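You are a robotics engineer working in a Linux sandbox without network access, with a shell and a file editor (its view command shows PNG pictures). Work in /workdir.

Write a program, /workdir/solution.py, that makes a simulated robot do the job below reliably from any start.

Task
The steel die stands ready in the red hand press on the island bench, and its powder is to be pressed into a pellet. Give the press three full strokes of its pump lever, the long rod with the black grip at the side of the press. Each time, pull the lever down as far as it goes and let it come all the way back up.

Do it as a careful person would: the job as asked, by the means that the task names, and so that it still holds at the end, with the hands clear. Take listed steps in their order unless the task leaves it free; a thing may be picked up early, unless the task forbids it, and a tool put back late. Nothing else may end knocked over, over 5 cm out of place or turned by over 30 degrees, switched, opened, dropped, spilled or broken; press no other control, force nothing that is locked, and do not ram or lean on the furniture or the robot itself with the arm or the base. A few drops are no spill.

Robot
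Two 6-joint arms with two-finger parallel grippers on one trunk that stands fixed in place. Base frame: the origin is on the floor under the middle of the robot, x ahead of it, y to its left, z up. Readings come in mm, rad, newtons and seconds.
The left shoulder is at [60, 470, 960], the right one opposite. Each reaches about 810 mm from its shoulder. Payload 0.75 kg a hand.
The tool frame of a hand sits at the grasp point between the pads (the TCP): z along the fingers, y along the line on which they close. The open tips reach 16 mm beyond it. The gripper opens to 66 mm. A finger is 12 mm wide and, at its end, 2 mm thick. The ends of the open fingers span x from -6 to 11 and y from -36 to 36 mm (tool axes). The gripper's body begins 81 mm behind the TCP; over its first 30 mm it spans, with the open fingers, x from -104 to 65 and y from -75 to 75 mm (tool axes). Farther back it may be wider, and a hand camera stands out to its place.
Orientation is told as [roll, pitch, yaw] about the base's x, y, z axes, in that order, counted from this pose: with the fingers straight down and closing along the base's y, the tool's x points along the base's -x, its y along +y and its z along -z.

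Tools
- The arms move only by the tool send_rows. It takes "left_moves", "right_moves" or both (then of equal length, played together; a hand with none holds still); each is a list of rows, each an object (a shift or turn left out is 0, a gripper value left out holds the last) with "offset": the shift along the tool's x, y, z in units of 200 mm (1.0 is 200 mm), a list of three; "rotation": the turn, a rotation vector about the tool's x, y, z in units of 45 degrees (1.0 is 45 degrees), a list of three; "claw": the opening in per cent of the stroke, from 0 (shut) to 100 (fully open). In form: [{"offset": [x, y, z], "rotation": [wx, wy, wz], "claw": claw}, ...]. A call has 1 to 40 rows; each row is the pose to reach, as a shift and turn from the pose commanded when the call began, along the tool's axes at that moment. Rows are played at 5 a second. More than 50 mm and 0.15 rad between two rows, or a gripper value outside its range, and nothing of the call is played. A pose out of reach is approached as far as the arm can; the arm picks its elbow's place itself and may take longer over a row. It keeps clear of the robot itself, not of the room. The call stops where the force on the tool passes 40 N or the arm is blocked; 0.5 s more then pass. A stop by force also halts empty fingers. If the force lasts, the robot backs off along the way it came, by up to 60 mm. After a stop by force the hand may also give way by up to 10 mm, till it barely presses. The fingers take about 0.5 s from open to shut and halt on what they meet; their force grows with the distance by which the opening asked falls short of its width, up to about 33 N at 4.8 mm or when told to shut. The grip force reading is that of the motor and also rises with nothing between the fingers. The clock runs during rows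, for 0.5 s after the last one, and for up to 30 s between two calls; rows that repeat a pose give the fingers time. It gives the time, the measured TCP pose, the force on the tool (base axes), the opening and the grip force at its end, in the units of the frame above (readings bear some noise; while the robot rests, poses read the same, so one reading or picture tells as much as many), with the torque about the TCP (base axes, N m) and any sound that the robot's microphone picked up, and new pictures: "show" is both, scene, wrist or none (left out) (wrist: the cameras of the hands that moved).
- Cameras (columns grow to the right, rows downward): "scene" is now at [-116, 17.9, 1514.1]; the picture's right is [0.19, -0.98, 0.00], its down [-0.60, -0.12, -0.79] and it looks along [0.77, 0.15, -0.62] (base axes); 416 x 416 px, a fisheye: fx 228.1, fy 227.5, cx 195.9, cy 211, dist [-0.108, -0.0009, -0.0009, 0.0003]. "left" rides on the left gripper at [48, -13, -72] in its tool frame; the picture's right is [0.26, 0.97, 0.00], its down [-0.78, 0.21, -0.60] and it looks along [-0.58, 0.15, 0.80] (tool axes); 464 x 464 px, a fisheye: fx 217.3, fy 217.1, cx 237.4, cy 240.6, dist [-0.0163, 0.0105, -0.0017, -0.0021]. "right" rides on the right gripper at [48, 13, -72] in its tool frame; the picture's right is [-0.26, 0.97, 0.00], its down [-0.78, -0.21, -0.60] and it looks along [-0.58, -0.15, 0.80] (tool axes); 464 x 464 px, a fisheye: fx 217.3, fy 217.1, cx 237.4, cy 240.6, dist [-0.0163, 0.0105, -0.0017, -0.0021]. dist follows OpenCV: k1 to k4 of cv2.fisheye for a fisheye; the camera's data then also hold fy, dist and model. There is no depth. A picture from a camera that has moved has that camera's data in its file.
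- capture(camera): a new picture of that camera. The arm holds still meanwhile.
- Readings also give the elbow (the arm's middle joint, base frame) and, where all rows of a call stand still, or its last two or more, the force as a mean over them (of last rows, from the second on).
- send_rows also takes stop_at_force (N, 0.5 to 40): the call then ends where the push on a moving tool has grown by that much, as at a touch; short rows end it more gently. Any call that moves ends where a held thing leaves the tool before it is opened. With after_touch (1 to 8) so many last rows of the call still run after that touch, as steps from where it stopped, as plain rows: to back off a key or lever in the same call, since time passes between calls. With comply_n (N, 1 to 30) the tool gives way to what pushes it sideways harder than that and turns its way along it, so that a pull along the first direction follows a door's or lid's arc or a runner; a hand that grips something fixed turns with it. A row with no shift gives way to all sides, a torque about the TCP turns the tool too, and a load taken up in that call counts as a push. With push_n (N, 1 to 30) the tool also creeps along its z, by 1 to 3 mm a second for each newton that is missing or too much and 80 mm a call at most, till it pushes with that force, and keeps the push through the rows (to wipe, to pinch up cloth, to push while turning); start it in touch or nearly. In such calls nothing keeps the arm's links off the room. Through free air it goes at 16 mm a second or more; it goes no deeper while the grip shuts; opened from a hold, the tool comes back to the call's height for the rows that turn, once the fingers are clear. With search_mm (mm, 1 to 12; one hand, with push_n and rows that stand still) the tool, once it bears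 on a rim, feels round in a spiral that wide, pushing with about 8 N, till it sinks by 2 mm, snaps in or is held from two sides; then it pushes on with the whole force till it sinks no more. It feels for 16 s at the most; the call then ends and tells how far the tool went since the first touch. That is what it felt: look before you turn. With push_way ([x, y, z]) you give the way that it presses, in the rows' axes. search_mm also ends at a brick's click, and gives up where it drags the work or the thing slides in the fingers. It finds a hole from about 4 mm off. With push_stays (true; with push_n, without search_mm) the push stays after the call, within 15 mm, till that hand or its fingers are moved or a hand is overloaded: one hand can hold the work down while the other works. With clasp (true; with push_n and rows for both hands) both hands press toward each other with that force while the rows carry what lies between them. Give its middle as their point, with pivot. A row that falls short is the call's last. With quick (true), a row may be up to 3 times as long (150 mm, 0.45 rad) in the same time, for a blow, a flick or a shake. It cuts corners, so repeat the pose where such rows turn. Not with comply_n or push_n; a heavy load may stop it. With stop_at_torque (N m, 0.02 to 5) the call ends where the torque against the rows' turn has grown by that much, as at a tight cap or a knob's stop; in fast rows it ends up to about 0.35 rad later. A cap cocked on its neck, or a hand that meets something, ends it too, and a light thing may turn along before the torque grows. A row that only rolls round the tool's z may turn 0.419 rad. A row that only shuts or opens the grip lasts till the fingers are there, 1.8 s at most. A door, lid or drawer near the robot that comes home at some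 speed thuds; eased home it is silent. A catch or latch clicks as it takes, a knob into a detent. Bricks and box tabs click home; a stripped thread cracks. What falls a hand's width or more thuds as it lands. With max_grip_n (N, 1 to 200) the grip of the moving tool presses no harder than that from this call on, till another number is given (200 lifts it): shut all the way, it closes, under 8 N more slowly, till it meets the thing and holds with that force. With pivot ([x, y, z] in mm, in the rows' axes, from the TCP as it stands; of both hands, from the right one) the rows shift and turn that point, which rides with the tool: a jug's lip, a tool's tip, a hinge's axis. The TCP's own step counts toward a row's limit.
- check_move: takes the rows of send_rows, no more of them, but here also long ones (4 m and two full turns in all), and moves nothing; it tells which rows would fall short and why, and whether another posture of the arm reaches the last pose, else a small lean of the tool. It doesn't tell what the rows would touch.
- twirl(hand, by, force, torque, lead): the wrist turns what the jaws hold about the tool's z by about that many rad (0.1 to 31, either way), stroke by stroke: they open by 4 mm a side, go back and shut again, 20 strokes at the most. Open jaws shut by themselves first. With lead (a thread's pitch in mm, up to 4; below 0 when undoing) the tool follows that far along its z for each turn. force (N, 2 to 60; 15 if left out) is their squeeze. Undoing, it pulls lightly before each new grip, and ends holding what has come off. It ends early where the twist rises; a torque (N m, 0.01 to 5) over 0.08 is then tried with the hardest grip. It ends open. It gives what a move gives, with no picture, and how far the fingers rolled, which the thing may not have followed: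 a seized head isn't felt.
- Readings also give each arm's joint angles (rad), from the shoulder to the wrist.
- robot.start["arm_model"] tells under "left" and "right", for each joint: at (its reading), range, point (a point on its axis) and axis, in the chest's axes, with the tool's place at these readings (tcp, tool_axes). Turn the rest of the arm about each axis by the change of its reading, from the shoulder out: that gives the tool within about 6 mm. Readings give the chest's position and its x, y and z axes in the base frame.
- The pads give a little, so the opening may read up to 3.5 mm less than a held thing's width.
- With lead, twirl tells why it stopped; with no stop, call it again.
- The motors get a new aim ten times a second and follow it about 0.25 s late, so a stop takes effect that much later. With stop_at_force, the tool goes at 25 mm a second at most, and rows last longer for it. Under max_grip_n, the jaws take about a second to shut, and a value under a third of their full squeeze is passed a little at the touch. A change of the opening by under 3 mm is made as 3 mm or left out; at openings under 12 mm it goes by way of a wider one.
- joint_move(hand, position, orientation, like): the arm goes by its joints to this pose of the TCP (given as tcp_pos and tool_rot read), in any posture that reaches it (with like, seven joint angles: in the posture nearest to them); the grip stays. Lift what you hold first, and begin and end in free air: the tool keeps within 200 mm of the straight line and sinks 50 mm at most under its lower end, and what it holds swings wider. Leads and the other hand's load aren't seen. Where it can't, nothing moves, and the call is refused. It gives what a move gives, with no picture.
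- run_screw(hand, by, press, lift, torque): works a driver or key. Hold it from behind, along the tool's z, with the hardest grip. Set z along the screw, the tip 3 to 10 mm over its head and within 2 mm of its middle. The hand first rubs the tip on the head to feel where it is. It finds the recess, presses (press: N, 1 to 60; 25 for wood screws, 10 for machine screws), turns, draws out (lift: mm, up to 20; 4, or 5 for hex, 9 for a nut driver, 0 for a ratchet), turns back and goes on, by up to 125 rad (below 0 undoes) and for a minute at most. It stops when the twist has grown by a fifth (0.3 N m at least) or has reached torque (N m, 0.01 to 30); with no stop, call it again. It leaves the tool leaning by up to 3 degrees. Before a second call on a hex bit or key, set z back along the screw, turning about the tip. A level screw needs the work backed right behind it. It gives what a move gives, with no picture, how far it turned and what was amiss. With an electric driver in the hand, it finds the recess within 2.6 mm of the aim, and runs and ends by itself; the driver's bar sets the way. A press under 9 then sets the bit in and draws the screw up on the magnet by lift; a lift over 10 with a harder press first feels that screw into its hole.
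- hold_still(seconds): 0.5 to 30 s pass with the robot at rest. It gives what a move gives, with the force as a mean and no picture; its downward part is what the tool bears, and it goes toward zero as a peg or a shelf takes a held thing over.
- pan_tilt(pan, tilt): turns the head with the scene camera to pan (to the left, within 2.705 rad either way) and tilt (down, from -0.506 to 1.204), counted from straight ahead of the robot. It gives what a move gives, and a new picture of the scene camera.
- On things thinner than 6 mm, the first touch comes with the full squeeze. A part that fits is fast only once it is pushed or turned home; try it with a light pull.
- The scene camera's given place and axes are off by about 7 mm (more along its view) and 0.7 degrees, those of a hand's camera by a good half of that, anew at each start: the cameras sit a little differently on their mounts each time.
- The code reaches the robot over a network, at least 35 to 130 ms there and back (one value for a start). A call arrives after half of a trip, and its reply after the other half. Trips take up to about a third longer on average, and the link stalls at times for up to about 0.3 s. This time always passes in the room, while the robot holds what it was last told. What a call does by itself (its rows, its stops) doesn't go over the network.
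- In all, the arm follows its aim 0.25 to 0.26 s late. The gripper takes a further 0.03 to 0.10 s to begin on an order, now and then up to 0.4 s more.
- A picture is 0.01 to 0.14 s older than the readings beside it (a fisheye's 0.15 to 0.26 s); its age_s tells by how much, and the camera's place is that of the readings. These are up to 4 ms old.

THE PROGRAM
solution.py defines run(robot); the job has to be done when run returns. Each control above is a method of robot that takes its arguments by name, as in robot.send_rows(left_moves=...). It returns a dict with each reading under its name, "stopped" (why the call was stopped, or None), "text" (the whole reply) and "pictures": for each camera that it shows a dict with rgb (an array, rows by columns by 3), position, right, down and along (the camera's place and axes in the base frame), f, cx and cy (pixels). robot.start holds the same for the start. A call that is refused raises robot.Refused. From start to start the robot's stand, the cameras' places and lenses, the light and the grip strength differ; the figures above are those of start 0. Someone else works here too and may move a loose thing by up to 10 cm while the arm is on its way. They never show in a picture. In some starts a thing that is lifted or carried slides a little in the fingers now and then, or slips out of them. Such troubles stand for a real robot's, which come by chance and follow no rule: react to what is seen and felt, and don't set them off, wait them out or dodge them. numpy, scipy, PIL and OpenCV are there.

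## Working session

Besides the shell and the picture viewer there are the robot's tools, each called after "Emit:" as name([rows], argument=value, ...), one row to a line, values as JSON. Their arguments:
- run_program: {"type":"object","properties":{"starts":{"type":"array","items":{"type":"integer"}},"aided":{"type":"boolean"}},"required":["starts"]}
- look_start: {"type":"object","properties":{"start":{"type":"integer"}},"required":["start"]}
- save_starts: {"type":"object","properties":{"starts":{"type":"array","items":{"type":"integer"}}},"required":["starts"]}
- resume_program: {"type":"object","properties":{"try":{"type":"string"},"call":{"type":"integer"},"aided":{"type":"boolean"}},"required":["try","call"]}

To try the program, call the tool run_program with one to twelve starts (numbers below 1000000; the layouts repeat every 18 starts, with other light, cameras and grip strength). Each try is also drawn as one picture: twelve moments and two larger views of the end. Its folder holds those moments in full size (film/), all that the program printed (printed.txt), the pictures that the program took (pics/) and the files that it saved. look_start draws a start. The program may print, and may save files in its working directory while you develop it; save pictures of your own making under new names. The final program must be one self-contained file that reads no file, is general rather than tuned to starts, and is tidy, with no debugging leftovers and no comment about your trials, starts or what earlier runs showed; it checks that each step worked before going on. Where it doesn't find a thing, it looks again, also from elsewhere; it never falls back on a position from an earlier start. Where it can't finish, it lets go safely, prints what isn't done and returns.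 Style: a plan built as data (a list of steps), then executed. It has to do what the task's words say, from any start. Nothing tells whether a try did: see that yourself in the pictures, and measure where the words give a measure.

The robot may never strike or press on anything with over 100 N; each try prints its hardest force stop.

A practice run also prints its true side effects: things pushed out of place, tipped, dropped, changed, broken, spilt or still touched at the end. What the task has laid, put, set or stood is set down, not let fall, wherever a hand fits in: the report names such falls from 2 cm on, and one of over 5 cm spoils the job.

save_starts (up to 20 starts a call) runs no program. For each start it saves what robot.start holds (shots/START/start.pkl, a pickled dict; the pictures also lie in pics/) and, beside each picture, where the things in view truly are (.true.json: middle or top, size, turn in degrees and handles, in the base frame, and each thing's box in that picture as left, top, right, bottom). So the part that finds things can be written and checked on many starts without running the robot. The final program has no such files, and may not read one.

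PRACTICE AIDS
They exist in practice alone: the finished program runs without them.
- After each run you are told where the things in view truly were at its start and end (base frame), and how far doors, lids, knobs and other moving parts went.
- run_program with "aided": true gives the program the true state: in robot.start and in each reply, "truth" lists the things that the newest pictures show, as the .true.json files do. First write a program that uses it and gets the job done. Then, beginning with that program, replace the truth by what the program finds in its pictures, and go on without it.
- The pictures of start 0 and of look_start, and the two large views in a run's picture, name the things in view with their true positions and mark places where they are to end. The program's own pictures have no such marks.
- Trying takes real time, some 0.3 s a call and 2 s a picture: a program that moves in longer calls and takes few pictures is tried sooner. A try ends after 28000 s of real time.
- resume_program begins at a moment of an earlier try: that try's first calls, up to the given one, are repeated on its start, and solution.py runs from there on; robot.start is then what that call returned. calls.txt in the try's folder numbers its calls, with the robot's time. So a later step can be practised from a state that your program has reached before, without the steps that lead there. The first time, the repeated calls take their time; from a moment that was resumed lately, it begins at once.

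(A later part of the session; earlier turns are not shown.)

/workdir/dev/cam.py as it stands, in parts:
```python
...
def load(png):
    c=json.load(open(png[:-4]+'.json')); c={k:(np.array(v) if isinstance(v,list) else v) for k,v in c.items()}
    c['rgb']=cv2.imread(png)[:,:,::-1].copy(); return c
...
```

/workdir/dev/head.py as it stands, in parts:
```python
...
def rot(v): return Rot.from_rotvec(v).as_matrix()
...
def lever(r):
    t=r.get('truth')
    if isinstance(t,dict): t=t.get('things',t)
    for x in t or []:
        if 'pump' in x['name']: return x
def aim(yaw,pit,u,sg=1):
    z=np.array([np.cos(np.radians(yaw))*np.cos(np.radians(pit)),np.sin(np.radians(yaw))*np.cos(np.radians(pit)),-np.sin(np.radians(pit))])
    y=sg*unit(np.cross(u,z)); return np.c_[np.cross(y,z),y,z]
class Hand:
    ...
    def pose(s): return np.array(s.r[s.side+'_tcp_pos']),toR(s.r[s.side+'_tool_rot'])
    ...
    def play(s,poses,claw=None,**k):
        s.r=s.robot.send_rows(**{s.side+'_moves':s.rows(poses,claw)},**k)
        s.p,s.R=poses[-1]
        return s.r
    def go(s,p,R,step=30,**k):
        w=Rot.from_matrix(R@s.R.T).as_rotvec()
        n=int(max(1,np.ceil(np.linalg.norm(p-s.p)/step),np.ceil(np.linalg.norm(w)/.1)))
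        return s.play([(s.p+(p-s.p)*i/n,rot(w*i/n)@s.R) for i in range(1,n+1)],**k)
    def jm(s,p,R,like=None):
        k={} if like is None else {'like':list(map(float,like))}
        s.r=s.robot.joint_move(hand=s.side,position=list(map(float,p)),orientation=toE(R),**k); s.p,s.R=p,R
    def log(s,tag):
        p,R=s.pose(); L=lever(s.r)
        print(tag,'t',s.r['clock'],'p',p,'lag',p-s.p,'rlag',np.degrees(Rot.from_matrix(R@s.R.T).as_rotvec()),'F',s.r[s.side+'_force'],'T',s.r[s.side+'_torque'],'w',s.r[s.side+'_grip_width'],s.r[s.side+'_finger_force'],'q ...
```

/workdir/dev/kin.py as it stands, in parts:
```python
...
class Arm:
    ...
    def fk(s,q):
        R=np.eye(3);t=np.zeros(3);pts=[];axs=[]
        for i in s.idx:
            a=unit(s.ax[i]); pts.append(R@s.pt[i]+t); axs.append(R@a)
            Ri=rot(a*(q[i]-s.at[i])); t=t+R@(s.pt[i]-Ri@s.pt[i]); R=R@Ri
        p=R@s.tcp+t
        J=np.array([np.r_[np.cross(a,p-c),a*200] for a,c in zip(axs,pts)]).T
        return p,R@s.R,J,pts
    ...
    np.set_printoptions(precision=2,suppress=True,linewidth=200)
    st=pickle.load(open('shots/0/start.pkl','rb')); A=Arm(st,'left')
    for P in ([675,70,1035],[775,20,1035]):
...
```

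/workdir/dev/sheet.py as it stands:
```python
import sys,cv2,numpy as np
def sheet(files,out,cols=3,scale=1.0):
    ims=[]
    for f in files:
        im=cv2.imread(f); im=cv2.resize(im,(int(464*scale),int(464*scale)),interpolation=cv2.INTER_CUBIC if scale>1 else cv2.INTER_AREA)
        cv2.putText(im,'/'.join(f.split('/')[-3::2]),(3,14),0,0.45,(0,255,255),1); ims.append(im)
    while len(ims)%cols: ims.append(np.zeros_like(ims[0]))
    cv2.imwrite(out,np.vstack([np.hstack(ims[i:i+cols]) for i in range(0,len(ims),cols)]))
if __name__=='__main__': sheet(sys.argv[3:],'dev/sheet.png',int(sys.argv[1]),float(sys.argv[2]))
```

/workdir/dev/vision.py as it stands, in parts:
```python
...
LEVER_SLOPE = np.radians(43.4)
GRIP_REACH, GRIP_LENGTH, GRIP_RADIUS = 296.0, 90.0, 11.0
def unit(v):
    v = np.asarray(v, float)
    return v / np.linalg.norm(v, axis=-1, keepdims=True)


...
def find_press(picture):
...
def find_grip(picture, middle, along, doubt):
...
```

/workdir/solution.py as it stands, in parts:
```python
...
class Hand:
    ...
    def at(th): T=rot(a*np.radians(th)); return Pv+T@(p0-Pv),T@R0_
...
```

```bash
cd /workdir; cat runs/005_start0/printed.txt | cut -c1-330; d=runs/005_start0/pics; ls $d/*.png; python3 dev/sheet.py 4 0.85 $(ls $d/*left.png | tail -n +2) $(ls $d/*scene.png | tail -n 2)
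```

```text
press [ 688.66   70.93 1041.32] 0.8316326530612245 {'name': 'pellet press pump handle', 'centre': [519.0, 70.0, 1182.0], 'handles': [[465.0, 70.0, 1233.0]], 'moves': 'turns', 'axis': [0.0, -1.0, 0.0], 'pivot': [675.0, 70.0, 1035.0], 'now': -0.0, 'shut_open': [0.0, 30.0]}
pre t 2.7 p [ 341.   137.8 1269.3] lag [ 0.97  2.05 -1.77] rlag [-0.05  0.44  0.51] F [0.1, -0.2, 6.5] T [0.11, 0.22, 0.34] w 66.0 0.0 q [ 1.18 -0.28  0.    1.72 -1.18  0.81  0.71] stop None LEVER (-0.0, [[465.0, 70.0, 1233.0]])
grip [ 465.09   86.77 1219.24] [-0.65  0.05  0.76] 0.9795918367346939
pre70 t 4.0 p [ 400.   114.  1227.8] lag [-1.64  0.15 -5.37] rlag [0.64 0.56 0.03] F [-5.5, 6.5, -1.8] T [0.07, 0.15, 0.37] w 66.0 0.0 q [ 1.03 -0.14  0.    1.72 -1.26  0.61  0.95] stop None LEVER (-0.0, [[465.0, 70.0, 1233.0]])
grip [ 477.63   95.24 1216.98] [-0.65  0.05  0.76] 1.0 in tool [ 2.57 16.4  78.87] [-0.68  0.   -0.73]
pre30 t 5.1 p [ 451.4  107.9 1218.6] lag [-1.1   0.32 -8.96] rlag [0.84 0.5  0.19] F [-9.9, 9.6, -5.6] T [0.15, -0.02, 0.38] w 66.0 0.0 q [ 0.92 -0.03  0.    1.62 -1.25  0.51  0.95] stop None LEVER (-0.0, [[465.0, 70.0, 1233.0]])
grip [ 483.88   96.24 1223.62] [-0.65  0.04  0.76] 1.0 in tool [-9.21  6.62 32.97] [-0.68  0.   -0.73]
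pre-5 t 6.3 p [ 488.1   93.9 1222.1] lag [-1.34  0.06 -9.61] rlag [0.88 0.66 0.25] F [-9.8, 9.4, -5.9] T [0.18, 0.07, 0.38] w 66.0 0.3 q [ 0.87  0.09  0.    1.47 -1.14  0.47  0.83] stop None LEVER (-0.0, [[465.0, 70.0, 1233.0]])
grip [ 482.09   93.23 1227.58] [-0.66  0.06  0.74] 1.0 in tool [-5.29 -1.4  -6.05] [-0.66  0.   -0.75]
shut t 7.9 p [ 486.7   87.  1219.2] lag [ -2.74  -6.84 -12.51] rlag [ 0.48  1.15 -0.63] F [-8.9, 6.5, 0.7] T [-0.14, 0.13, -0.46] w 23.5 33.1 q [ 0.87  0.1   0.    1.46 -1.13  0.46  0.82] stop None LEVER (-0.0, [[465.0, 70.0, 1233.0]])
3 ang 1.5 rad -0.3 dn t 8.9 p [ 481.7   88.7 1213.3] lag [ 2.85 -5.35 -7.27] rlag [-0.1   0.76 -0.01] F [12.6, -14.1, 8.3] T [-0.31, -0.1, 0.13] w 23.5 33.5 q [ 0.89  0.08  0.    1.54 -1.39  0.45  1.07] stop None LEVER (1.8, [[459.0, 70.0, 1226.0]])
6 ang 4.2 rad -0.7 dn t 9.8 p [ 473.4   89.9 1202.7] lag [ 4.54 -4.36 -6.2 ] rlag [ 0.26  0.7  -0.34] F [13.6, -13.3, 9.9] T [-0.31, -0.15, 0.14] w 23.5 32.8 q [ 0.9   0.06  0.    1.63 -1.65  0.46  1.31] stop None LEVER (4.8, [[449.0, 70.0, 1215.0]])
10 ang 8.4 rad -1.2 dn t 10.8 p [ 461.3   91.4 1185.7] lag [ 4.79 -3.12 -6.84] rlag [1.   0.47 0.03] F [16.2, -16.0, 8.4] T [-0.06, -0.05, -0.25] w 23.5 33.0 q [ 0.93  0.05  0.    1.74 -1.94  0.53  1.57] stop None LEVER (9.3, [[436.0, 70.0, 1196.0]])
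15 ang 13.4 rad -1.4 dn t 11.9 p [ 448.4   93.4 1164.5] lag [ 5.67 -1.43 -6.45] rlag [ 1.43  0.33 -0.09] F [19.8, -13.7, 8.3] T [0.05, 0.07, -0.24] w 23.8 33.5 q [ 0.95  0.06  0.    1.87 -2.21  0.65  1.81] stop None LEVER (14.9, [[421.0, 70.0, 1173.0]])
20 ang 18.0 rad -2.2 dn t 12.8 p [ 438.6   95.  1143.8] lag [ 7.72 -0.11 -4.44] rlag [1.63 0.25 0.23] F [26.6, -19.3, 9.9] T [0.01, -0.03, 0.01] w 23.8 33.3 q [ 0.97  0.09  0.    1.96 -2.38  0.8   1.96] stop None LEVER (19.8, [[410.0, 70.0, 1150.0]])
25 ang 21.8 rad -3.4 dn t 14.1 p [ 432.5   96.3 1126.3] lag [11.45  0.94  1.71] rlag [0.67 0.23 0.61] F [10.0, -10.5, 1.2] T [-0.48, -0.2, 0.31] w 23.8 32.3 q [ 0.98  0.14  0.    2.02 -2.49  0.96  2.07] stop stopped in row 2 (left hand): the force on the tool passed its limit at 40 N (the readings are from after the stop); the c
clock: 14.1
left_tcp_pos: [432.5, 96.3, 1126.3]
left_tool_rot: [2.0, -0.995, -2.379]
left_force: [10.0, -10.5, 1.2]
left_torque: [-0.48, -0.2, 0.31]
left_grip_width: 23.8
left_finger_force: 32.3
left_joint angles: [0.976, 0.143, 0.0, 2.019, -2.494, 0.965, 2.066]
left_elbow: [117.0, 386.0, 1248.0]
right_tcp_pos: [300.2, -470.1, 1158.4]
right_tool_rot: [0.003, 0.007, 0.002]
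right_force: [-1.4, -0.1, -0.3]
right_torque: [-0.07, -0.1, -0.04]
right_grip_width: 66.0
right_finger_force: 0.1
right_joint angles: [-0.003, -0.335, 0.0, 1.583, 0.003, 1.902, -0.003]
right_elbow: [17.0, -469.8, 1263.0]
left joints allow a turn about the tool's z of: [5.061, -0.873]
chest position: [0.2, -0.4, 959.9]
chest axes: [[1.0, 0.0001, -0.0003], [-0.0001, 1.0, 0.0003], [0.0003, -0.0003, 1.0]]
head pan, tilt: [0.194, 0.665]
stops so far: 1, the hardest at 40 N
stopped in row 2 (left hand): the force on the tool passed its limit at 40 N (the readings are from after the stop); the commanded pose is now the measured one
35 ang 26.7 rad -3.5 up t 15.7 p [ 424.8   98.8 1103.1] lag [17.04  3.01 27.94] rlag [-0.9  -0.82  0.9 ] F [10.7, -10.6, 2.5] T [-0.62, -0.18, 0.36] w 23.5 33.4 q [ 0.97  0.27  0.    2.07 -2.66  1.28  2.17] stop stopped in row 3 (left hand): the force on the tool passed its limit at 40 N (the readings are from after the stop); t
30 ang 22.3 rad -2.5 up t 16.8 p [ 430.8   98.5 1124.3] lag [17.47  2.91 24.14] rlag [-1.06 -0.76  0.61] F [12.2, -11.0, -0.3] T [-0.64, -0.4, 0.1] w 23.5 32.9 q [ 0.96  0.19  0.    2.04 -2.59  1.11  2.14] stop None LEVER (24.0, [[403.0, 70.0, 1131.0]])
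20 ang 13.4 rad -0.1 up t 18.0 p [ 447.4   96.2 1165.4] lag [16.52  1.09 17.16] rlag [-1.22  0.13  0.81] F [7.1, -7.5, -0.2] T [-0.58, -0.02, -0.1] w 23.5 33.4 q [ 0.95  0.08  0.    1.9  -2.35  0.78  1.96] stop None LEVER (14.3, [[423.0, 70.0, 1175.0]])
10 ang 4.3 rad 2.1 up t 19.1 p [ 471.1   93.  1204.3] lag [14.59 -1.52 11.76] rlag [-1.21  1.12  0.59] F [4.7, -7.1, 0.2] T [-0.59, -0.23, 0.35] w 23.8 33.5 q [ 0.91  0.06  0.    1.68 -1.85  0.51  1.51] stop None LEVER (4.4, [[450.0, 70.0, 1216.0]])
5 ang 0.3 rad 3.2 up t 20.3 p [ 483.3   91.1 1220.3] lag [11.18 -3.09  7.45] rlag [-1.1   1.64  0.02] F [-7.6, 6.7, -7.6] T [-0.35, -0.12, 0.3] w 23.8 32.9 q [ 0.88  0.08  0.    1.54 -1.44  0.44  1.12] stop None LEVER (-0.0, [[465.0, 70.0, 1233.0]])
2 ang 0.2 rad 2.7 up t 21.5 p [ 484.    88.2 1220.3] lag [ 1.69 -5.78 -4.05] rlag [-0.03  1.43  0.07] F [-1.7, -1.9, 5.2] T [0.02, 0.09, -0.03] w 23.5 32.6 q [ 0.88  0.09  0.    1.49 -1.25  0.46  0.94] stop stopped in row 3 (left hand): the force on the tool passed its limit at 40 N (the readings are from after the stop); the co
0 ang 0.2 rad 3.3 up t 23.0 p [ 483.6   86.9 1220.7] lag [ -5.84  -6.94 -11.01] rlag [ 0.66  2.   -0.13] F [-3.1, 1.1, 2.7] T [-0.22, 0.11, -0.37] w 23.8 33.3 q [ 0.88  0.09  0.    1.45 -1.09  0.48  0.79] stop stopped in row 3 (left hand): the force on the tool passed its limit at 40 N (the readings are from after the stop); the
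-2 ang 0.1 rad 3.4 up t 24.5 p [ 483.8   85.1 1221.1] lag [-13.02  -8.6  -17.73] rlag [ 1.42  2.67 -0.56] F [0.2, -1.9, 4.7] T [-0.23, -0.04, -0.27] w 23.8 33.5 q [ 0.88  0.1   0.    1.41 -0.93  0.52  0.64] stop stopped in row 3 (left hand): the force on the tool passed its limit at 40 N (the readings are from after the stop); t
-4 ang 0.1 rad 4.2 up t 25.9 p [ 483.4   83.8 1221.8] lag [-21.04  -9.75 -23.88] rlag [ 2.78  3.24 -1.33] F [-1.0, 0.9, 3.1] T [-0.32, 0.01, -0.31] w 23.8 33.2 q [ 0.87  0.12  0.    1.36 -0.79  0.56  0.5 ] stop stopped in row 3 (left hand): the force on the tool passed its limit at 40 N (the readings are from after the stop); th
zero t 26.7 p [ 473.4   86.1 1209.5] lag [-16.04  -7.74 -22.21] rlag [ 2.84  2.96 -0.73] F [12.0, -16.0, 9.5] T [-0.02, -0.05, 0.88] w 23.8 33.4 q [ 0.9   0.08  0.    1.49 -1.07  0.5   0.76] stop None LEVER (3.4, [[454.0, 70.0, 1220.0]])
open t 28.1 p [ 470.4   84.  1203.8] lag [-19.04  -9.84 -27.91] rlag [ 3.45  3.39 -1.38] F [6.0, -9.2, 2.8] T [0.18, 0.06, 0.33] w 65.5 0.1 q [ 0.9   0.07  0.    1.51 -1.07  0.5   0.75] stop None LEVER (-0.0, [[465.0, 70.0, 1233.0]])
grip [ 479.02   95.69 1224.27] [-0.66  0.05  0.75] 1.0 in tool [-13.88  20.78  -2.4 ] [-0.63 -0.03 -0.78]
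back t 30.2 p [ 338.8  146.5 1238.7] lag [-16.75 -10.58 -16.97] rlag [ 3.49  3.03 -1.79] F [6.3, -10.6, 6.4] T [-0.18, -0.01, -0.37] w 65.5 0.0 q [ 1.15 -0.33  0.    1.83 -1.13  0.75  0.81] stop None LEVER (-0.0, [[465.0, 70.0, 1233.0]])
runs/005_start0/pics/000_left.png
runs/005_start0/pics/000_right.png
runs/005_start0/pics/000_scene.png
runs/005_start0/pics/002_left.png
runs/005_start0/pics/004_left.png
runs/005_start0/pics/007_left.png
runs/005_start0/pics/009_left.png
runs/005_start0/pics/010_left.png
runs/005_start0/pics/015_left.png
runs/005_start0/pics/018_scene.png
runs/005_start0/pics/031_left.png
runs/005_start0/pics/032_left.png
runs/005_start0/pics/032_scene.png
```

View /workdir/dev/sheet.png

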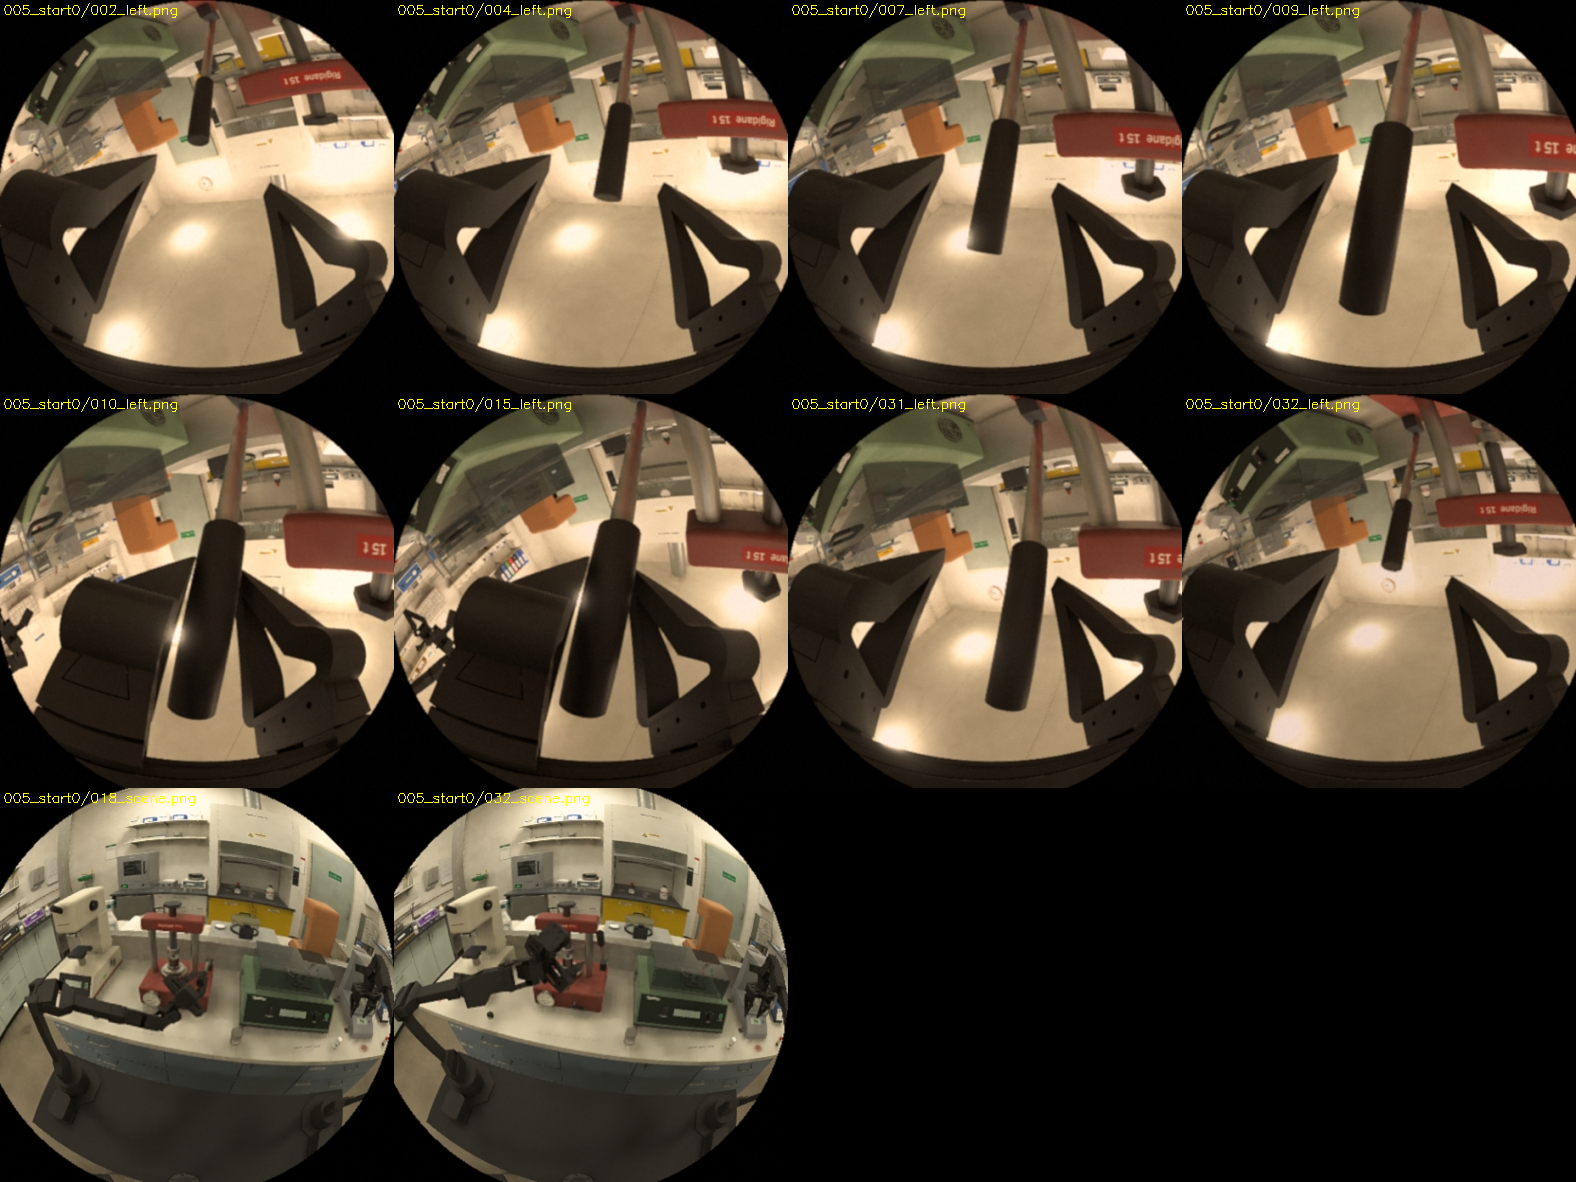

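```bash
cd /workdir; cat > dev/stiff.py <<'EOF'
import re,sys; sys.path.insert(0,'dev')
from kin import *
np.set_printoptions(precision=2,suppress=True,linewidth=200)
st=pickle.load(open('shots/0/start.pkl','rb')); A=Arm(st,'left')
def arr(s): return np.array([float(x) for x in s.replace(',',' ').split()])
D=[];T=[]
for f in ['runs/003_start0/printed.txt','runs/005_start0/printed.txt']:
    for l in open(f):
        m=re.search(r' lag \[(.*?)\] rlag \[(.*?)\] F \[(.*?)\] T \[(.*?)\].* q \[(.*?)\] stop (\w+)',l)
        if not m or l.startswith('right'): continue
        if m[6]!='None': break
        lag,rl,F,Tq,q=[arr(m[i]) for i in range(1,6)]
        J=A.fk(q)[2]; J[3:]/=200; J[:3]/=1000
        dq=np.linalg.solve(J,np.r_[lag/1000,np.radians(rl)]); tau=J.T@np.r_[F,Tq]
        print(l[:8],'dq mrad',dq*1000,'tau',tau); D.append(dq);T.append(tau)
D=np.array(D);T=np.array(T)
for j in range(6): print(j,np.polyfit(D[:,j],T[:,j],1),np.corrcoef(D[:,j],T[:,j])[0,1])
EOF
python3 dev/stiff.py
```

```text
pre200 t dq mrad [-3.13 17.47 -0.92 11.82  8.24 -2.33] tau [ 0.8  -0.19 -3.02 -0.93 -1.28  0.05]
pre140 t dq mrad [ 5.1  -0.23 12.58  6.28 10.97  0.59] tau [-0.9   0.33  3.87  1.03  2.07 -0.03]
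pre90 t  dq mrad [ 5.16 -0.68 14.42  4.64 10.79  2.51] tau [-1.18 -0.18  3.44  0.68  2.12 -0.08]
pre50 t  dq mrad [ 4.44  0.56 15.39  3.83 10.34  2.79] tau [-0.59 -0.24  3.34  0.67  1.91 -0.02]
pre25 t  dq mrad [ 5.52  1.45 16.82  0.89 11.07  6.63] tau [-0.93 -0.2   3.72  0.63  2.2  -0.1 ]
pre t 2. dq mrad [-2.46 -1.04  2.53  4.41  7.04  3.07] tau [-0.32 -2.45 -2.68 -0.74 -0.09  0.05]
pre70 t  dq mrad [ 4.16 -1.18 10.23  8.2   6.14 -6.74] tau [-0.63 -1.24  1.3   0.35  1.23  0.07]
pre30 t  dq mrad [  3.78   0.26  20.35 -12.02   5.61  11.71] tau [-0.56 -0.53  3.3   0.51  1.7  -0.08]
pre-5 t  dq mrad [  4.67   0.22  20.65 -11.65   7.49  11.72] tau [-0.68 -0.01  3.44  0.46  1.84 -0.06]
shut t 7 dq mrad [10.73 10.91 13.32  1.16 -2.22  9.8 ] tau [ 1.09 -3.21 -0.01  0.23  0.04  0.1 ]
3 ang 1. dq mrad [  2.2   21.3  -10.38   2.96   0.74   9.48] tau [ 0.97 -0.15 -5.01 -0.68 -1.67  0.25]
6 ang 4. dq mrad [ -5.33  20.66 -13.89  12.28 -12.3   -7.72] tau [ 0.2  -1.17 -5.99 -0.96 -0.8   0.23]
10 ang 8 dq mrad [ -5.11  20.14 -12.03  10.17  -7.28 -17.3 ] tau [ 0.51  0.53 -5.52 -1.16 -0.87  0.03]
15 ang 1 dq mrad [-11.64  16.19  -8.97  -3.49 -16.96 -13.01] tau [-1.9   0.24 -5.82 -1.    0.08 -0.  ]
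20 ang 1 dq mrad [-16.93  14.08 -14.03  -3.7  -22.67 -19.13] tau [-2.73  0.48 -7.75 -1.15  0.12 -0.02]
0 [66.3  -0.46] 0.4640964718129169
1 [19.02 -0.68] 0.16533449460373667
2 [319.19  -2.3 ] 0.9681879022445479
3 [-28.86  -0.07] -0.26727765308669216
4 [64.95  0.5 ] 0.5250559343828263
5 [-0.86  0.03] -0.08434359363639155
```

```bash
cd /workdir; cat > dev/arm.py <<'EOF'
class Arm:
    def __init__(s,start,side):
        m=start['arm_model'][side]; s.o=np.array(start['chest position'])
        s.at=np.array(m['at']); s.rng=np.array(m['range']); s.pt=np.array(m['point'])+s.o; s.ax=np.array(m['axis'])
        s.tcp=np.array(m['tcp'])+s.o; s.R=np.array(m['tool_axes']).T
        s.idx=[i for i in range(7) if np.linalg.norm(s.ax[i])>.5]
    def fk(s,q):
        R=np.eye(3);t=np.zeros(3);pts=[];axs=[]
        for i in s.idx:
            a=unit(s.ax[i]); pts.append(R@s.pt[i]+t); axs.append(R@a)
            Ri=rot(a*(q[i]-s.at[i])); t=t+R@(s.pt[i]-Ri@s.pt[i]); R=R@Ri
        p=R@s.tcp+t
        J=np.array([np.r_[np.cross(a,p-c),a*200] for a,c in zip(axs,pts)]).T
        return p,R@s.R,J,pts
    def comp(s,q):
        J=s.fk(q)[2][:3]
        return J@np.diag(1/(1000*np.array([250,250,250,100,100,100.])))@J.T
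EOF
cat dev/vision.py dev/head.py dev/arm.py > solution.py; cat >> solution.py <<'EOF'
def run(robot):
    P,A,sh=find_press(robot.start['pictures']['scene']); print('press',P,sh)
    u=A@[-np.cos(LEVER_SLOPE),0,np.sin(LEVER_SLOPE)]; a=-A[:,1]; G=P+GRIP_REACH*u; uu=u
    h=Hand(robot,'left'); arm=Arm(robot.start,'left'); rec=[]
    YAW,PIT=-22,3
    R=aim(YAW,PIT,u)
    h.jm(G-150*R[:,2],R,like=[1,.1,0,1.5,-1.5,.6,1.]); h.log('pre')
    pic=robot.capture(camera='left')['pictures']['left']
    G,uu,sh=find_grip(pic,G,u,55); print('grip',G,uu,sh)
    def keep(tag):
        L=lever(h.r); rec.append(dict(tag=tag,cp=h.p,cR=h.R,p=h.pose()[0],R=h.pose()[1],q=h.r['left_joint angles'],F=h.r['left_force'],T=h.r['left_torque'],lever=L['now'],stop=h.r['stopped']))
    for stroke in range(3):
        for d in ((70,25,-6) if stroke==0 else (-6,)):
            p,Rm=h.pose()
            Rw=aim(YAW,PIT,uu) if d==70 else Rm
            h.go(h.p+(G+14*uu-d*Rw[:,2])-p,Rw@Rm.T@h.R); h.log(f'pre{d}'); keep('air')
            if h.r['stopped']: h.p,h.R=h.pose()
            pic=robot.capture(camera='left')['pictures']['left']
            G,uu,sh=find_grip(pic,G,uu,20); p,Rm=h.pose(); print('grip',G,uu,sh,'in tool',Rm.T@(G-p),Rm.T@uu)
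        h.play([(h.p,h.R)]*2,claw=0); h.log('shut'); keep('shut')
        m0,_=h.pose(); Pv=m0-(GRIP_REACH+(p-G)@uu)*u
        def ang():
            v=h.pose()[0]-Pv; w=m0-Pv
            return np.degrees(np.arctan2(np.cross(w,v)@a,w@v))
        def tang(): return unit(np.cross(a,h.pose()[0]-Pv))
        def step(d):
            F=np.array(h.r['left_force']); t=tang(); Fp=F-(F@t)*t
            dp=.6*arm.comp(h.r['left_joint angles'])@Fp; dp*=min(1,6/np.linalg.norm(dp))
            n=int(np.ceil(abs(d)/1.25)); poses=[]
            for i in range(1,n+1):
                T=rot(a*np.radians(d*i/n)); poses.append((Pv+T@(h.p+dp*min(1,2*i/n)-Pv),T@h.R))
            a0=ang(); h.play(poses); keep('dn' if d>0 else 'up')
            F=np.array(h.r['left_force']); t=tang(); v=h.pose()[0]-Pv; ur=unit(v-(v@a)*a)
            print(f"s{stroke} d {d:4.1f} ang {ang():5.1f} adv {ang()-a0:5.2f} true {lever(h.r)['now']:5.1f} Ft {-F@t:5.1f} Fr {F@ur:5.1f} Fa {F@a:5.1f} rad {v@ur-(m0-Pv)@u:5.1f} lat {v@a:5.1f} w {h.r['left_grip_width']} {h.r['left_finger_force']} T {h.r['left_torque']}",'STOP '+h.r['stopped'][:70] if h.r['stopped'] else '')
            if h.r['stopped']: h.p,h.R=h.pose()
            return -F@t
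        for k in range(30):
            f=step(1.5 if k<2 else 3.7 if ang()<21 else .8)
            if ang()>25 and (f>33 or h.r['stopped']): break
        h.log('bottom')
        if stroke==0: robot.capture(camera='scene'); robot.capture(camera='left')
        for k in range(30):
            f=step(-1.5 if k<2 else -3.7 if ang()>5 else -.8)
            if ang()<2 and (f<-8 or h.r['stopped']): break
        h.play([(h.p,h.R)]*2,claw=100); h.log('open'); keep('open')
        pic=robot.capture(camera='left')['pictures']['left']
        G,uu,sh=find_grip(pic,G,uu,20); p,Rm=h.pose(); print('grip',G,uu,sh,'in tool',Rm.T@(G-p),Rm.T@uu)
    h.go(h.p-150*h.R[:,2],h.R); h.log('back'); keep('air')
    pickle.dump(rec,open('rec.pkl','wb'))
EOF
```

```text
(no output)
```

Emit:
run_program(starts=[0,2], aided=true)

```text
start 0: the program ran to its end; ended at 110 s after 117 calls; force stops 0; side effects: none; picture: runs/006_start0/film.png
truly, at the start (base frame, mm): pellet press pump handle middle [519.0, 70.0, 1182.0], turned to -0.0 degrees (shut 0.0, open 30.0); ball mill start button middle [458.0, -462.0, 986.0], slid to -0.0 (shut 0.0, open 3.0); ball mill time dial middle [450.0, -400.0, 984.0], turned to -0.0 degrees (shut 0.0, open 100.0); powder vial middle [360.0, -530.0, 930.0], turned -90.0 degrees; polished weld mount middle [360.0, 490.0, 909.0], turned -90.0 degrees; hardness tester start button middle [460.0, 585.0, 978.0], slid to -0.0 (shut 0.0, open 3.0); micro spatula middle [360.0, -374.0, 901.0], turned -84.0 degrees; indenter middle [570.0, 670.0, 1198.0], slid to 0.0 (shut 0.0, open 62.0); mill hood middle [612.0, -290.0, 1103.0], turned to -0.0 degrees (shut 0.0, open 80.0); ball mill power switch middle [456.0, -190.0, 987.0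], turned to -7.0 degrees (shut -7.0, open 7.0); hardness tester load dial middle [640.0, 585.0, 1290.0], turned to -0.0 degrees (shut 0.0, open 120.0); stirring rod middle [340.0, 150.0, 903.0], turned -88.0 degrees; pellet die middle [600.0, 210.0, 1056.0], turned 90.0 degrees; pellet press ram middle [600.0, 210.0, 1016.0], slid to -0.0 (shut 0.0, open 12.0); balance pan middle [597.0, -770.0, 993.0], turned -90.0 degrees
truly, at the end (base frame, mm): pellet press pump handle middle [519.0, 70.0, 1182.0], turned to -0.0 degrees (shut 0.0, open 30.0); ball mill start button middle [458.0, -462.0, 986.0], slid to -0.0 (shut 0.0, open 3.0); ball mill time dial middle [450.0, -400.0, 984.0], turned to -0.0 degrees (shut 0.0, open 100.0); powder vial middle [360.0, -530.0, 930.0], turned -90.0 degrees; micro spatula middle [360.0, -374.0, 901.0], turned -84.0 degrees; pellet die middle [600.0, 210.0, 1062.0], turned 90.0 degrees; stirring rod middle [340.0, 150.0, 903.0], turned -88.0 degrees; mill hood middle [612.0, -290.0, 1103.0], turned to -0.0 degrees (shut 0.0, open 80.0); ball mill power switch middle [456.0, -190.0, 987.0], turned to -7.0 degrees (shut -7.0, open 7.0); milling jar middle [360.0, -70.0, 929.0], turned -90.0 degrees; balance pan middle [597.0, -770.0, 993.0], turned -90.0 degrees
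truly, parts that move: pellet press pump handle turns from 0 (shut) to 30 (open) degrees: -0 at the start, -0 to 30 on the way, -0 at the end; ball mill start button slides from 0 (shut) to 3 (open) mm: -0 at the start, -0 to -0 on the way, -0 at the end; ball mill time dial turns from 0 (shut) to 100 (open) degrees: -0 at the start, -0 to -0 on the way, -0 at the end; hardness tester start button slides from 0 (shut) to 3 (open) mm: -0 at the start, -0 to -0 on the way, -0 at the end; indenter slides from 0 (shut) to 62 (open) mm: 0 at the start, 0 to 0 on the way, 0 at the end; mill hood turns from 0 (shut) to 80 (open) degrees: -0 at the start, -0 to -0 on the way, -0 at the end; ball mill power switch turns from -7 (shut) to 7 (open) degrees: -7 at the start, -7 to -7 on the way, -7 at the end; hardness tester load dial turns from 0 (shut) to 120 (open) degrees: -0 at the start, -0 to -0 on the way, -0 at the end
29.33] rlag [-2.04 -2.69  1.43] F [14.6, -5.3, 30.3] T [0.17, 0.09, 0.36] w 23.5 33.6 q [ 1.03  0.31  0.    2.08 -2.59  1.43  2.26] stop None LEVER (30.0, [[394.0, 70.0, 1101.0]])
s2 d -1.5 ang  28.5 adv  0.03 true  30.0 Ft  16.7 Fr   3.1 Fa  -6.4 rad  -4.4 lat  -8.2 w 23.5 32.7 T [-0.04, -0.89, 0.15] 
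s2 d -1.5 ang  28.0 adv -0.57 true  29.4 Ft  10.7 Fr   4.5 Fa  -4.2 rad  -4.6 lat  -7.9 w 23.5 33.1 T [-0.16, -0.89, 0.41] 
s2 d -3.7 ang  25.1 adv -2.90 true  26.3 Ft   6.9 Fr   5.5 Fa  -5.9 rad  -3.9 lat  -7.6 w 23.5 32.6 T [-0.33, -0.74, 0.55] 
s2 d -3.7 ang  21.8 adv -3.21 true  23.0 Ft   4.2 Fr   4.2 Fa  -3.0 rad  -3.3 lat  -7.3 w 23.5 32.8 T [-0.32, -0.68, 0.6] 
s2 d -3.7 ang  18.2 adv -3.65 true  19.1 Ft   3.6 Fr   2.3 Fa  -1.8 rad  -2.7 lat  -6.7 w 23.5 33.0 T [-0.19, -0.61, 0.57] 
s2 d -3.7 ang  14.6 adv -3.57 true  15.3 Ft   2.7 Fr   2.4 Fa  -1.7 rad  -1.9 lat  -5.9 w 23.5 32.5 T [-0.1, -0.56, 0.24] 
s2 d -3.7 ang  10.9 adv -3.69 true  11.4 Ft  -0.4 Fr   3.6 Fa  -1.8 rad  -1.2 lat  -5.1 w 23.5 32.8 T [-0.12, -0.32, 0.41] 
s2 d -3.7 ang   7.3 adv -3.59 true   7.5 Ft   0.1 Fr   2.0 Fa   1.7 rad  -0.7 lat  -4.0 w 23.5 33.2 T [0.01, -0.51, 0.3] 
s2 d -3.7 ang   4.1 adv -3.25 true   4.0 Ft  -2.0 Fr   3.6 Fa  -4.7 rad   0.3 lat  -2.9 w 23.5 32.5 T [0.1, -0.16, 0.32] 
s2 d -0.8 ang   3.2 adv -0.92 true   3.0 Ft  -2.4 Fr   2.8 Fa  -2.3 rad   0.7 lat  -2.7 w 23.5 33.1 T [-0.03, -0.37, 0.49] 
s2 d -0.8 ang   2.4 adv -0.74 true   2.2 Ft  -1.9 Fr   1.8 Fa  -0.5 rad   0.9 lat  -2.5 w 23.5 33.3 T [-0.03, -0.39, 0.82] 
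s2 d -0.8 ang   1.5 adv -0.95 true   1.3 Ft  -2.5 Fr   2.4 Fa  -3.3 rad   1.2 lat  -2.1 w 23.5 32.9 T [0.13, -0.16, 0.21] 
s2 d -0.8 ang   0.5 adv -0.93 true   0.2 Ft  -3.5 Fr   0.8 Fa  -1.6 rad   1.4 lat  -1.8 w 23.5 33.1 T [0.0, -0.29, 0.25] 
s2 d -0.8 ang   0.4 adv -0.19 true  -0.0 Ft -13.2 Fr   3.0 Fa  -8.0 rad   1.3 lat  -1.1 w 23.5 32.6 T [0.05, -0.46, 0.04] 
open t 108.2 p [ 475.3   94.2 1237.9] lag [  1.47  -4.81 -17.86] rlag [ 1.32  1.22 -0.32] F [-3.2, 5.6, -5.2] T [-0.15, 0.03, -0.39] w 66.0 0.1 q [ 0.91  0.07  0.    1.49 -1.29  0.53  1.06] stop None LEVER (-0.0, [[465.0, 70.0, 1233.0]])
grip [ 476.86   93.27 1226.16] [-0.67  0.06  0.74] 0.9850187265917603 in tool [10.99 -3.21  3.19] [-0.69 -0.03 -0.72]
back t 110.1 p [ 340.1  148.5 1257.4] lag [  4.31  -7.58 -12.02] rlag [ 1.21  0.8  -0.2 ] F [6.7, -11.5, 6.8] T [-0.09, 0.07, -0.34] w 66.0 0.2 q [ 1.2  -0.31  0.    1.83 -1.36  0.82  1.13] stop None LEVER (-0.0, [[465.0, 70.0, 1233.0]])

start 2: the program ran to its end; ended at 168 s after 162 calls; force stops 10, the hardest at 40 N; side effects: none; picture: runs/006_start2/film.png
truly, at the start (base frame, mm): pellet press pump handle middle [619.0, 20.0, 1182.0], turned to -0.0 degrees (shut 0.0, open 30.0); polished weld mount middle [460.0, 440.0, 909.0], turned -90.0 degrees; powder vial middle [460.0, -580.0, 930.0], turned -90.0 degrees; ball mill time dial middle [550.0, -450.0, 984.0], turned to -0.0 degrees (shut 0.0, open 100.0); micro spatula middle [460.0, -424.0, 901.0], turned -84.0 degrees; ball mill start button middle [558.0, -512.0, 986.0], slid to -0.0 (shut 0.0, open 3.0); hardness tester start button middle [560.0, 535.0, 978.0], slid to -0.0 (shut 0.0, open 3.0); hardness tester power switch middle [557.0, 708.0, 979.0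], turned to -7.0 degrees (shut -7.0, open 7.0); indenter middle [670.0, 620.0, 1198.0], slid to 0.0 (shut 0.0, open 62.0); mill hood middle [712.0, -340.0, 1103.0], turned to -0.0 degrees (shut 0.0, open 80.0)
truly, at the end (base frame, mm): pellet press pump handle middle [619.0, 20.0, 1182.0], turned to -0.0 degrees (shut 0.0, open 30.0); powder vial middle [460.0, -580.0, 930.0], turned -90.0 degrees; ball mill time dial middle [550.0, -450.0, 984.0], turned to -0.0 degrees (shut 0.0, open 100.0); micro spatula middle [460.0, -424.0, 901.0], turned -84.0 degrees; ball mill start button middle [558.0, -512.0, 986.0], slid to -0.0 (shut 0.0, open 3.0); pellet press release valve middle [556.0, 88.0, 945.0], turned to -0.0 degrees (shut 0.0, open 90.0); pellet die middle [700.0, 160.0, 1062.0], turned 90.0 degrees; stirring rod middle [440.0, 100.0, 903.0], turned -88.0 degrees; milling jar middle [460.0, -120.0, 929.0], turned -90.0 degrees; mill hood middle [712.0, -340.0, 1103.0], turned to -0.0 degrees (shut 0.0, open 80.0)
truly, parts that move: pellet press pump handle turns from 0 (shut) to 30 (open) degrees: -0 at the start, -0 to 30 on the way, -0 at the end; ball mill time dial turns from 0 (shut) to 100 (open) degrees: -0 at the start, -0 to -0 on the way, -0 at the end; ball mill start button slides from 0 (shut) to 3 (open) mm: -0 at the start, -0 to -0 on the way, -0 at the end; hardness tester start button slides from 0 (shut) to 3 (open) mm: -0 at the start, -0 to -0 on the way, -0 at the end; hardness tester power switch turns from -7 (shut) to 7 (open) degrees: -7 at the start, -7 to -7 on the way, -7 at the end; indenter slides from 0 (shut) to 62 (open) mm: 0 at the start, 0 to 0 on the way, 0 at the end; mill hood turns from 0 (shut) to 80 (open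) degrees: -0 at the start, -0 to -0 on the way, -0 at the end; pellet press release valve turns from 0 (shut) to 90 (open) degrees: -0 at the start, -0 to -0 on the way, -0 at the end
a   0.3 rad -22.5 lat  -5.7 w 0.0 24.2 T [-0.05, 0.13, 0.05] STOP stopped in row 1 (left hand): the held thing left the tool; the comman
bottom t 149.5 p [ 492.5   37.8 1042. ] lag [0. 0. 0.] rlag [0. 0. 0.] F [-0.3, -0.3, 0.8] T [-0.05, 0.13, 0.05] w 0.0 24.2 q [ 0.95  0.62  0.    1.68 -2.57  1.22  2.18] stop stopped in row 1 (left hand): the held thing left the tool; the commanded pose is now the measured one LEVER (-0.0, [[565.0, 20.0, 1233.0]])
s2 d -1.5 ang  41.5 adv  1.40 true  -0.0 Ft  -8.7 Fr  -3.9 Fa   4.9 rad -24.3 lat  -4.5 w 0.0 24.2 T [-0.17, -0.36, 0.06] 
s2 d -1.5 ang  40.3 adv -1.11 true  -0.0 Ft  -9.4 Fr  -5.6 Fa   6.9 rad -24.1 lat  -2.5 w 0.0 24.6 T [-0.15, -0.31, 0.14] 
s2 d -3.7 ang  37.7 adv -2.62 true  -0.0 Ft  -8.7 Fr   0.5 Fa  -2.0 rad -25.3 lat  -1.1 w 0.0 23.9 T [-0.14, -0.3, 0.1] 
s2 d -3.7 ang  33.9 adv -3.81 true  -0.0 Ft -10.0 Fr   0.2 Fa  -1.8 rad -26.0 lat  -1.0 w 0.0 23.6 T [-0.11, -0.34, 0.13] 
s2 d -3.7 ang  30.1 adv -3.80 true  -0.0 Ft -10.8 Fr  -0.5 Fa  -1.6 rad -27.5 lat  -1.9 w 0.0 24.1 T [-0.12, -0.29, 0.18] 
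s2 d -3.7 ang  26.3 adv -3.84 true  -0.0 Ft  -9.8 Fr  -0.5 Fa  -1.3 rad -30.0 lat  -2.7 w 0.0 24.2 T [-0.07, -0.29, 0.25] 
s2 d -3.7 ang  22.7 adv -3.53 true  -0.0 Ft  -8.5 Fr  -1.5 Fa  -0.9 rad -32.6 lat  -3.3 w 0.0 24.2 T [0.0, -0.23, 0.26] 
s2 d -3.7 ang  19.1 adv -3.64 true  -0.0 Ft  -8.2 Fr  -2.3 Fa  -0.1 rad -36.3 lat  -4.2 w 0.0 24.2 T [0.03, -0.16, 0.33] 
s2 d -3.7 ang  14.0 adv -5.12 true  -0.0 Ft  -8.9 Fr   1.5 Fa  -4.5 rad -35.6 lat  -7.5 w 0.0 24.5 T [0.11, -0.07, 0.35] 
s2 d -3.7 ang   7.2 adv -6.78 true  -0.0 Ft -13.0 Fr   6.0 Fa -16.4 rad -24.3 lat -12.3 w 0.0 24.1 T [-0.03, -0.14, -0.33] 
s2 d -3.7 ang   2.4 adv -4.76 true  -0.0 Ft -17.6 Fr   6.7 Fa -19.0 rad -20.8 lat -17.7 w 0.0 24.2 T [-0.08, -0.22, -0.28] 
s2 d -0.8 ang   0.9 adv -1.58 true  -0.0 Ft -19.1 Fr   4.5 Fa -18.5 rad -20.1 lat -22.0 w 0.0 24.2 T [-0.11, -0.26, -0.24] 
open t 165.6 p [ 565.8   54.9 1219. ] lag [-1.99  2.73  6.5 ] rlag [-0.62 -0.31 -0.07] F [-2.3, 3.2, 2.4] T [0.08, 0.33, 0.26] w 65.6 0.1 q [ 0.82  0.43  0.    0.95 -0.84  0.61  0.56] stop None LEVER (-0.0, [[565.0, 20.0, 1233.0]])
grip [ 559.3    37.24 1225.79] [-0.7   0.04  0.71] 1.0 in tool [-11.62 -16.23  -1.33] [-0.58 -0.05 -0.81]
back t 167.6 p [ 432.9   99.5 1241.1] lag [ 1.55 -4.1  -6.6 ] rlag [-0.07  0.23 -0.23] F [10.1, -14.7, 7.9] T [-0.19, 0.02, -0.32] w 65.6 0.0 q [ 1.   -0.    0.    1.48 -1.08  0.72  0.84] stop None LEVER (-0.0, [[565.0, 20.0, 1233.0]])
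```

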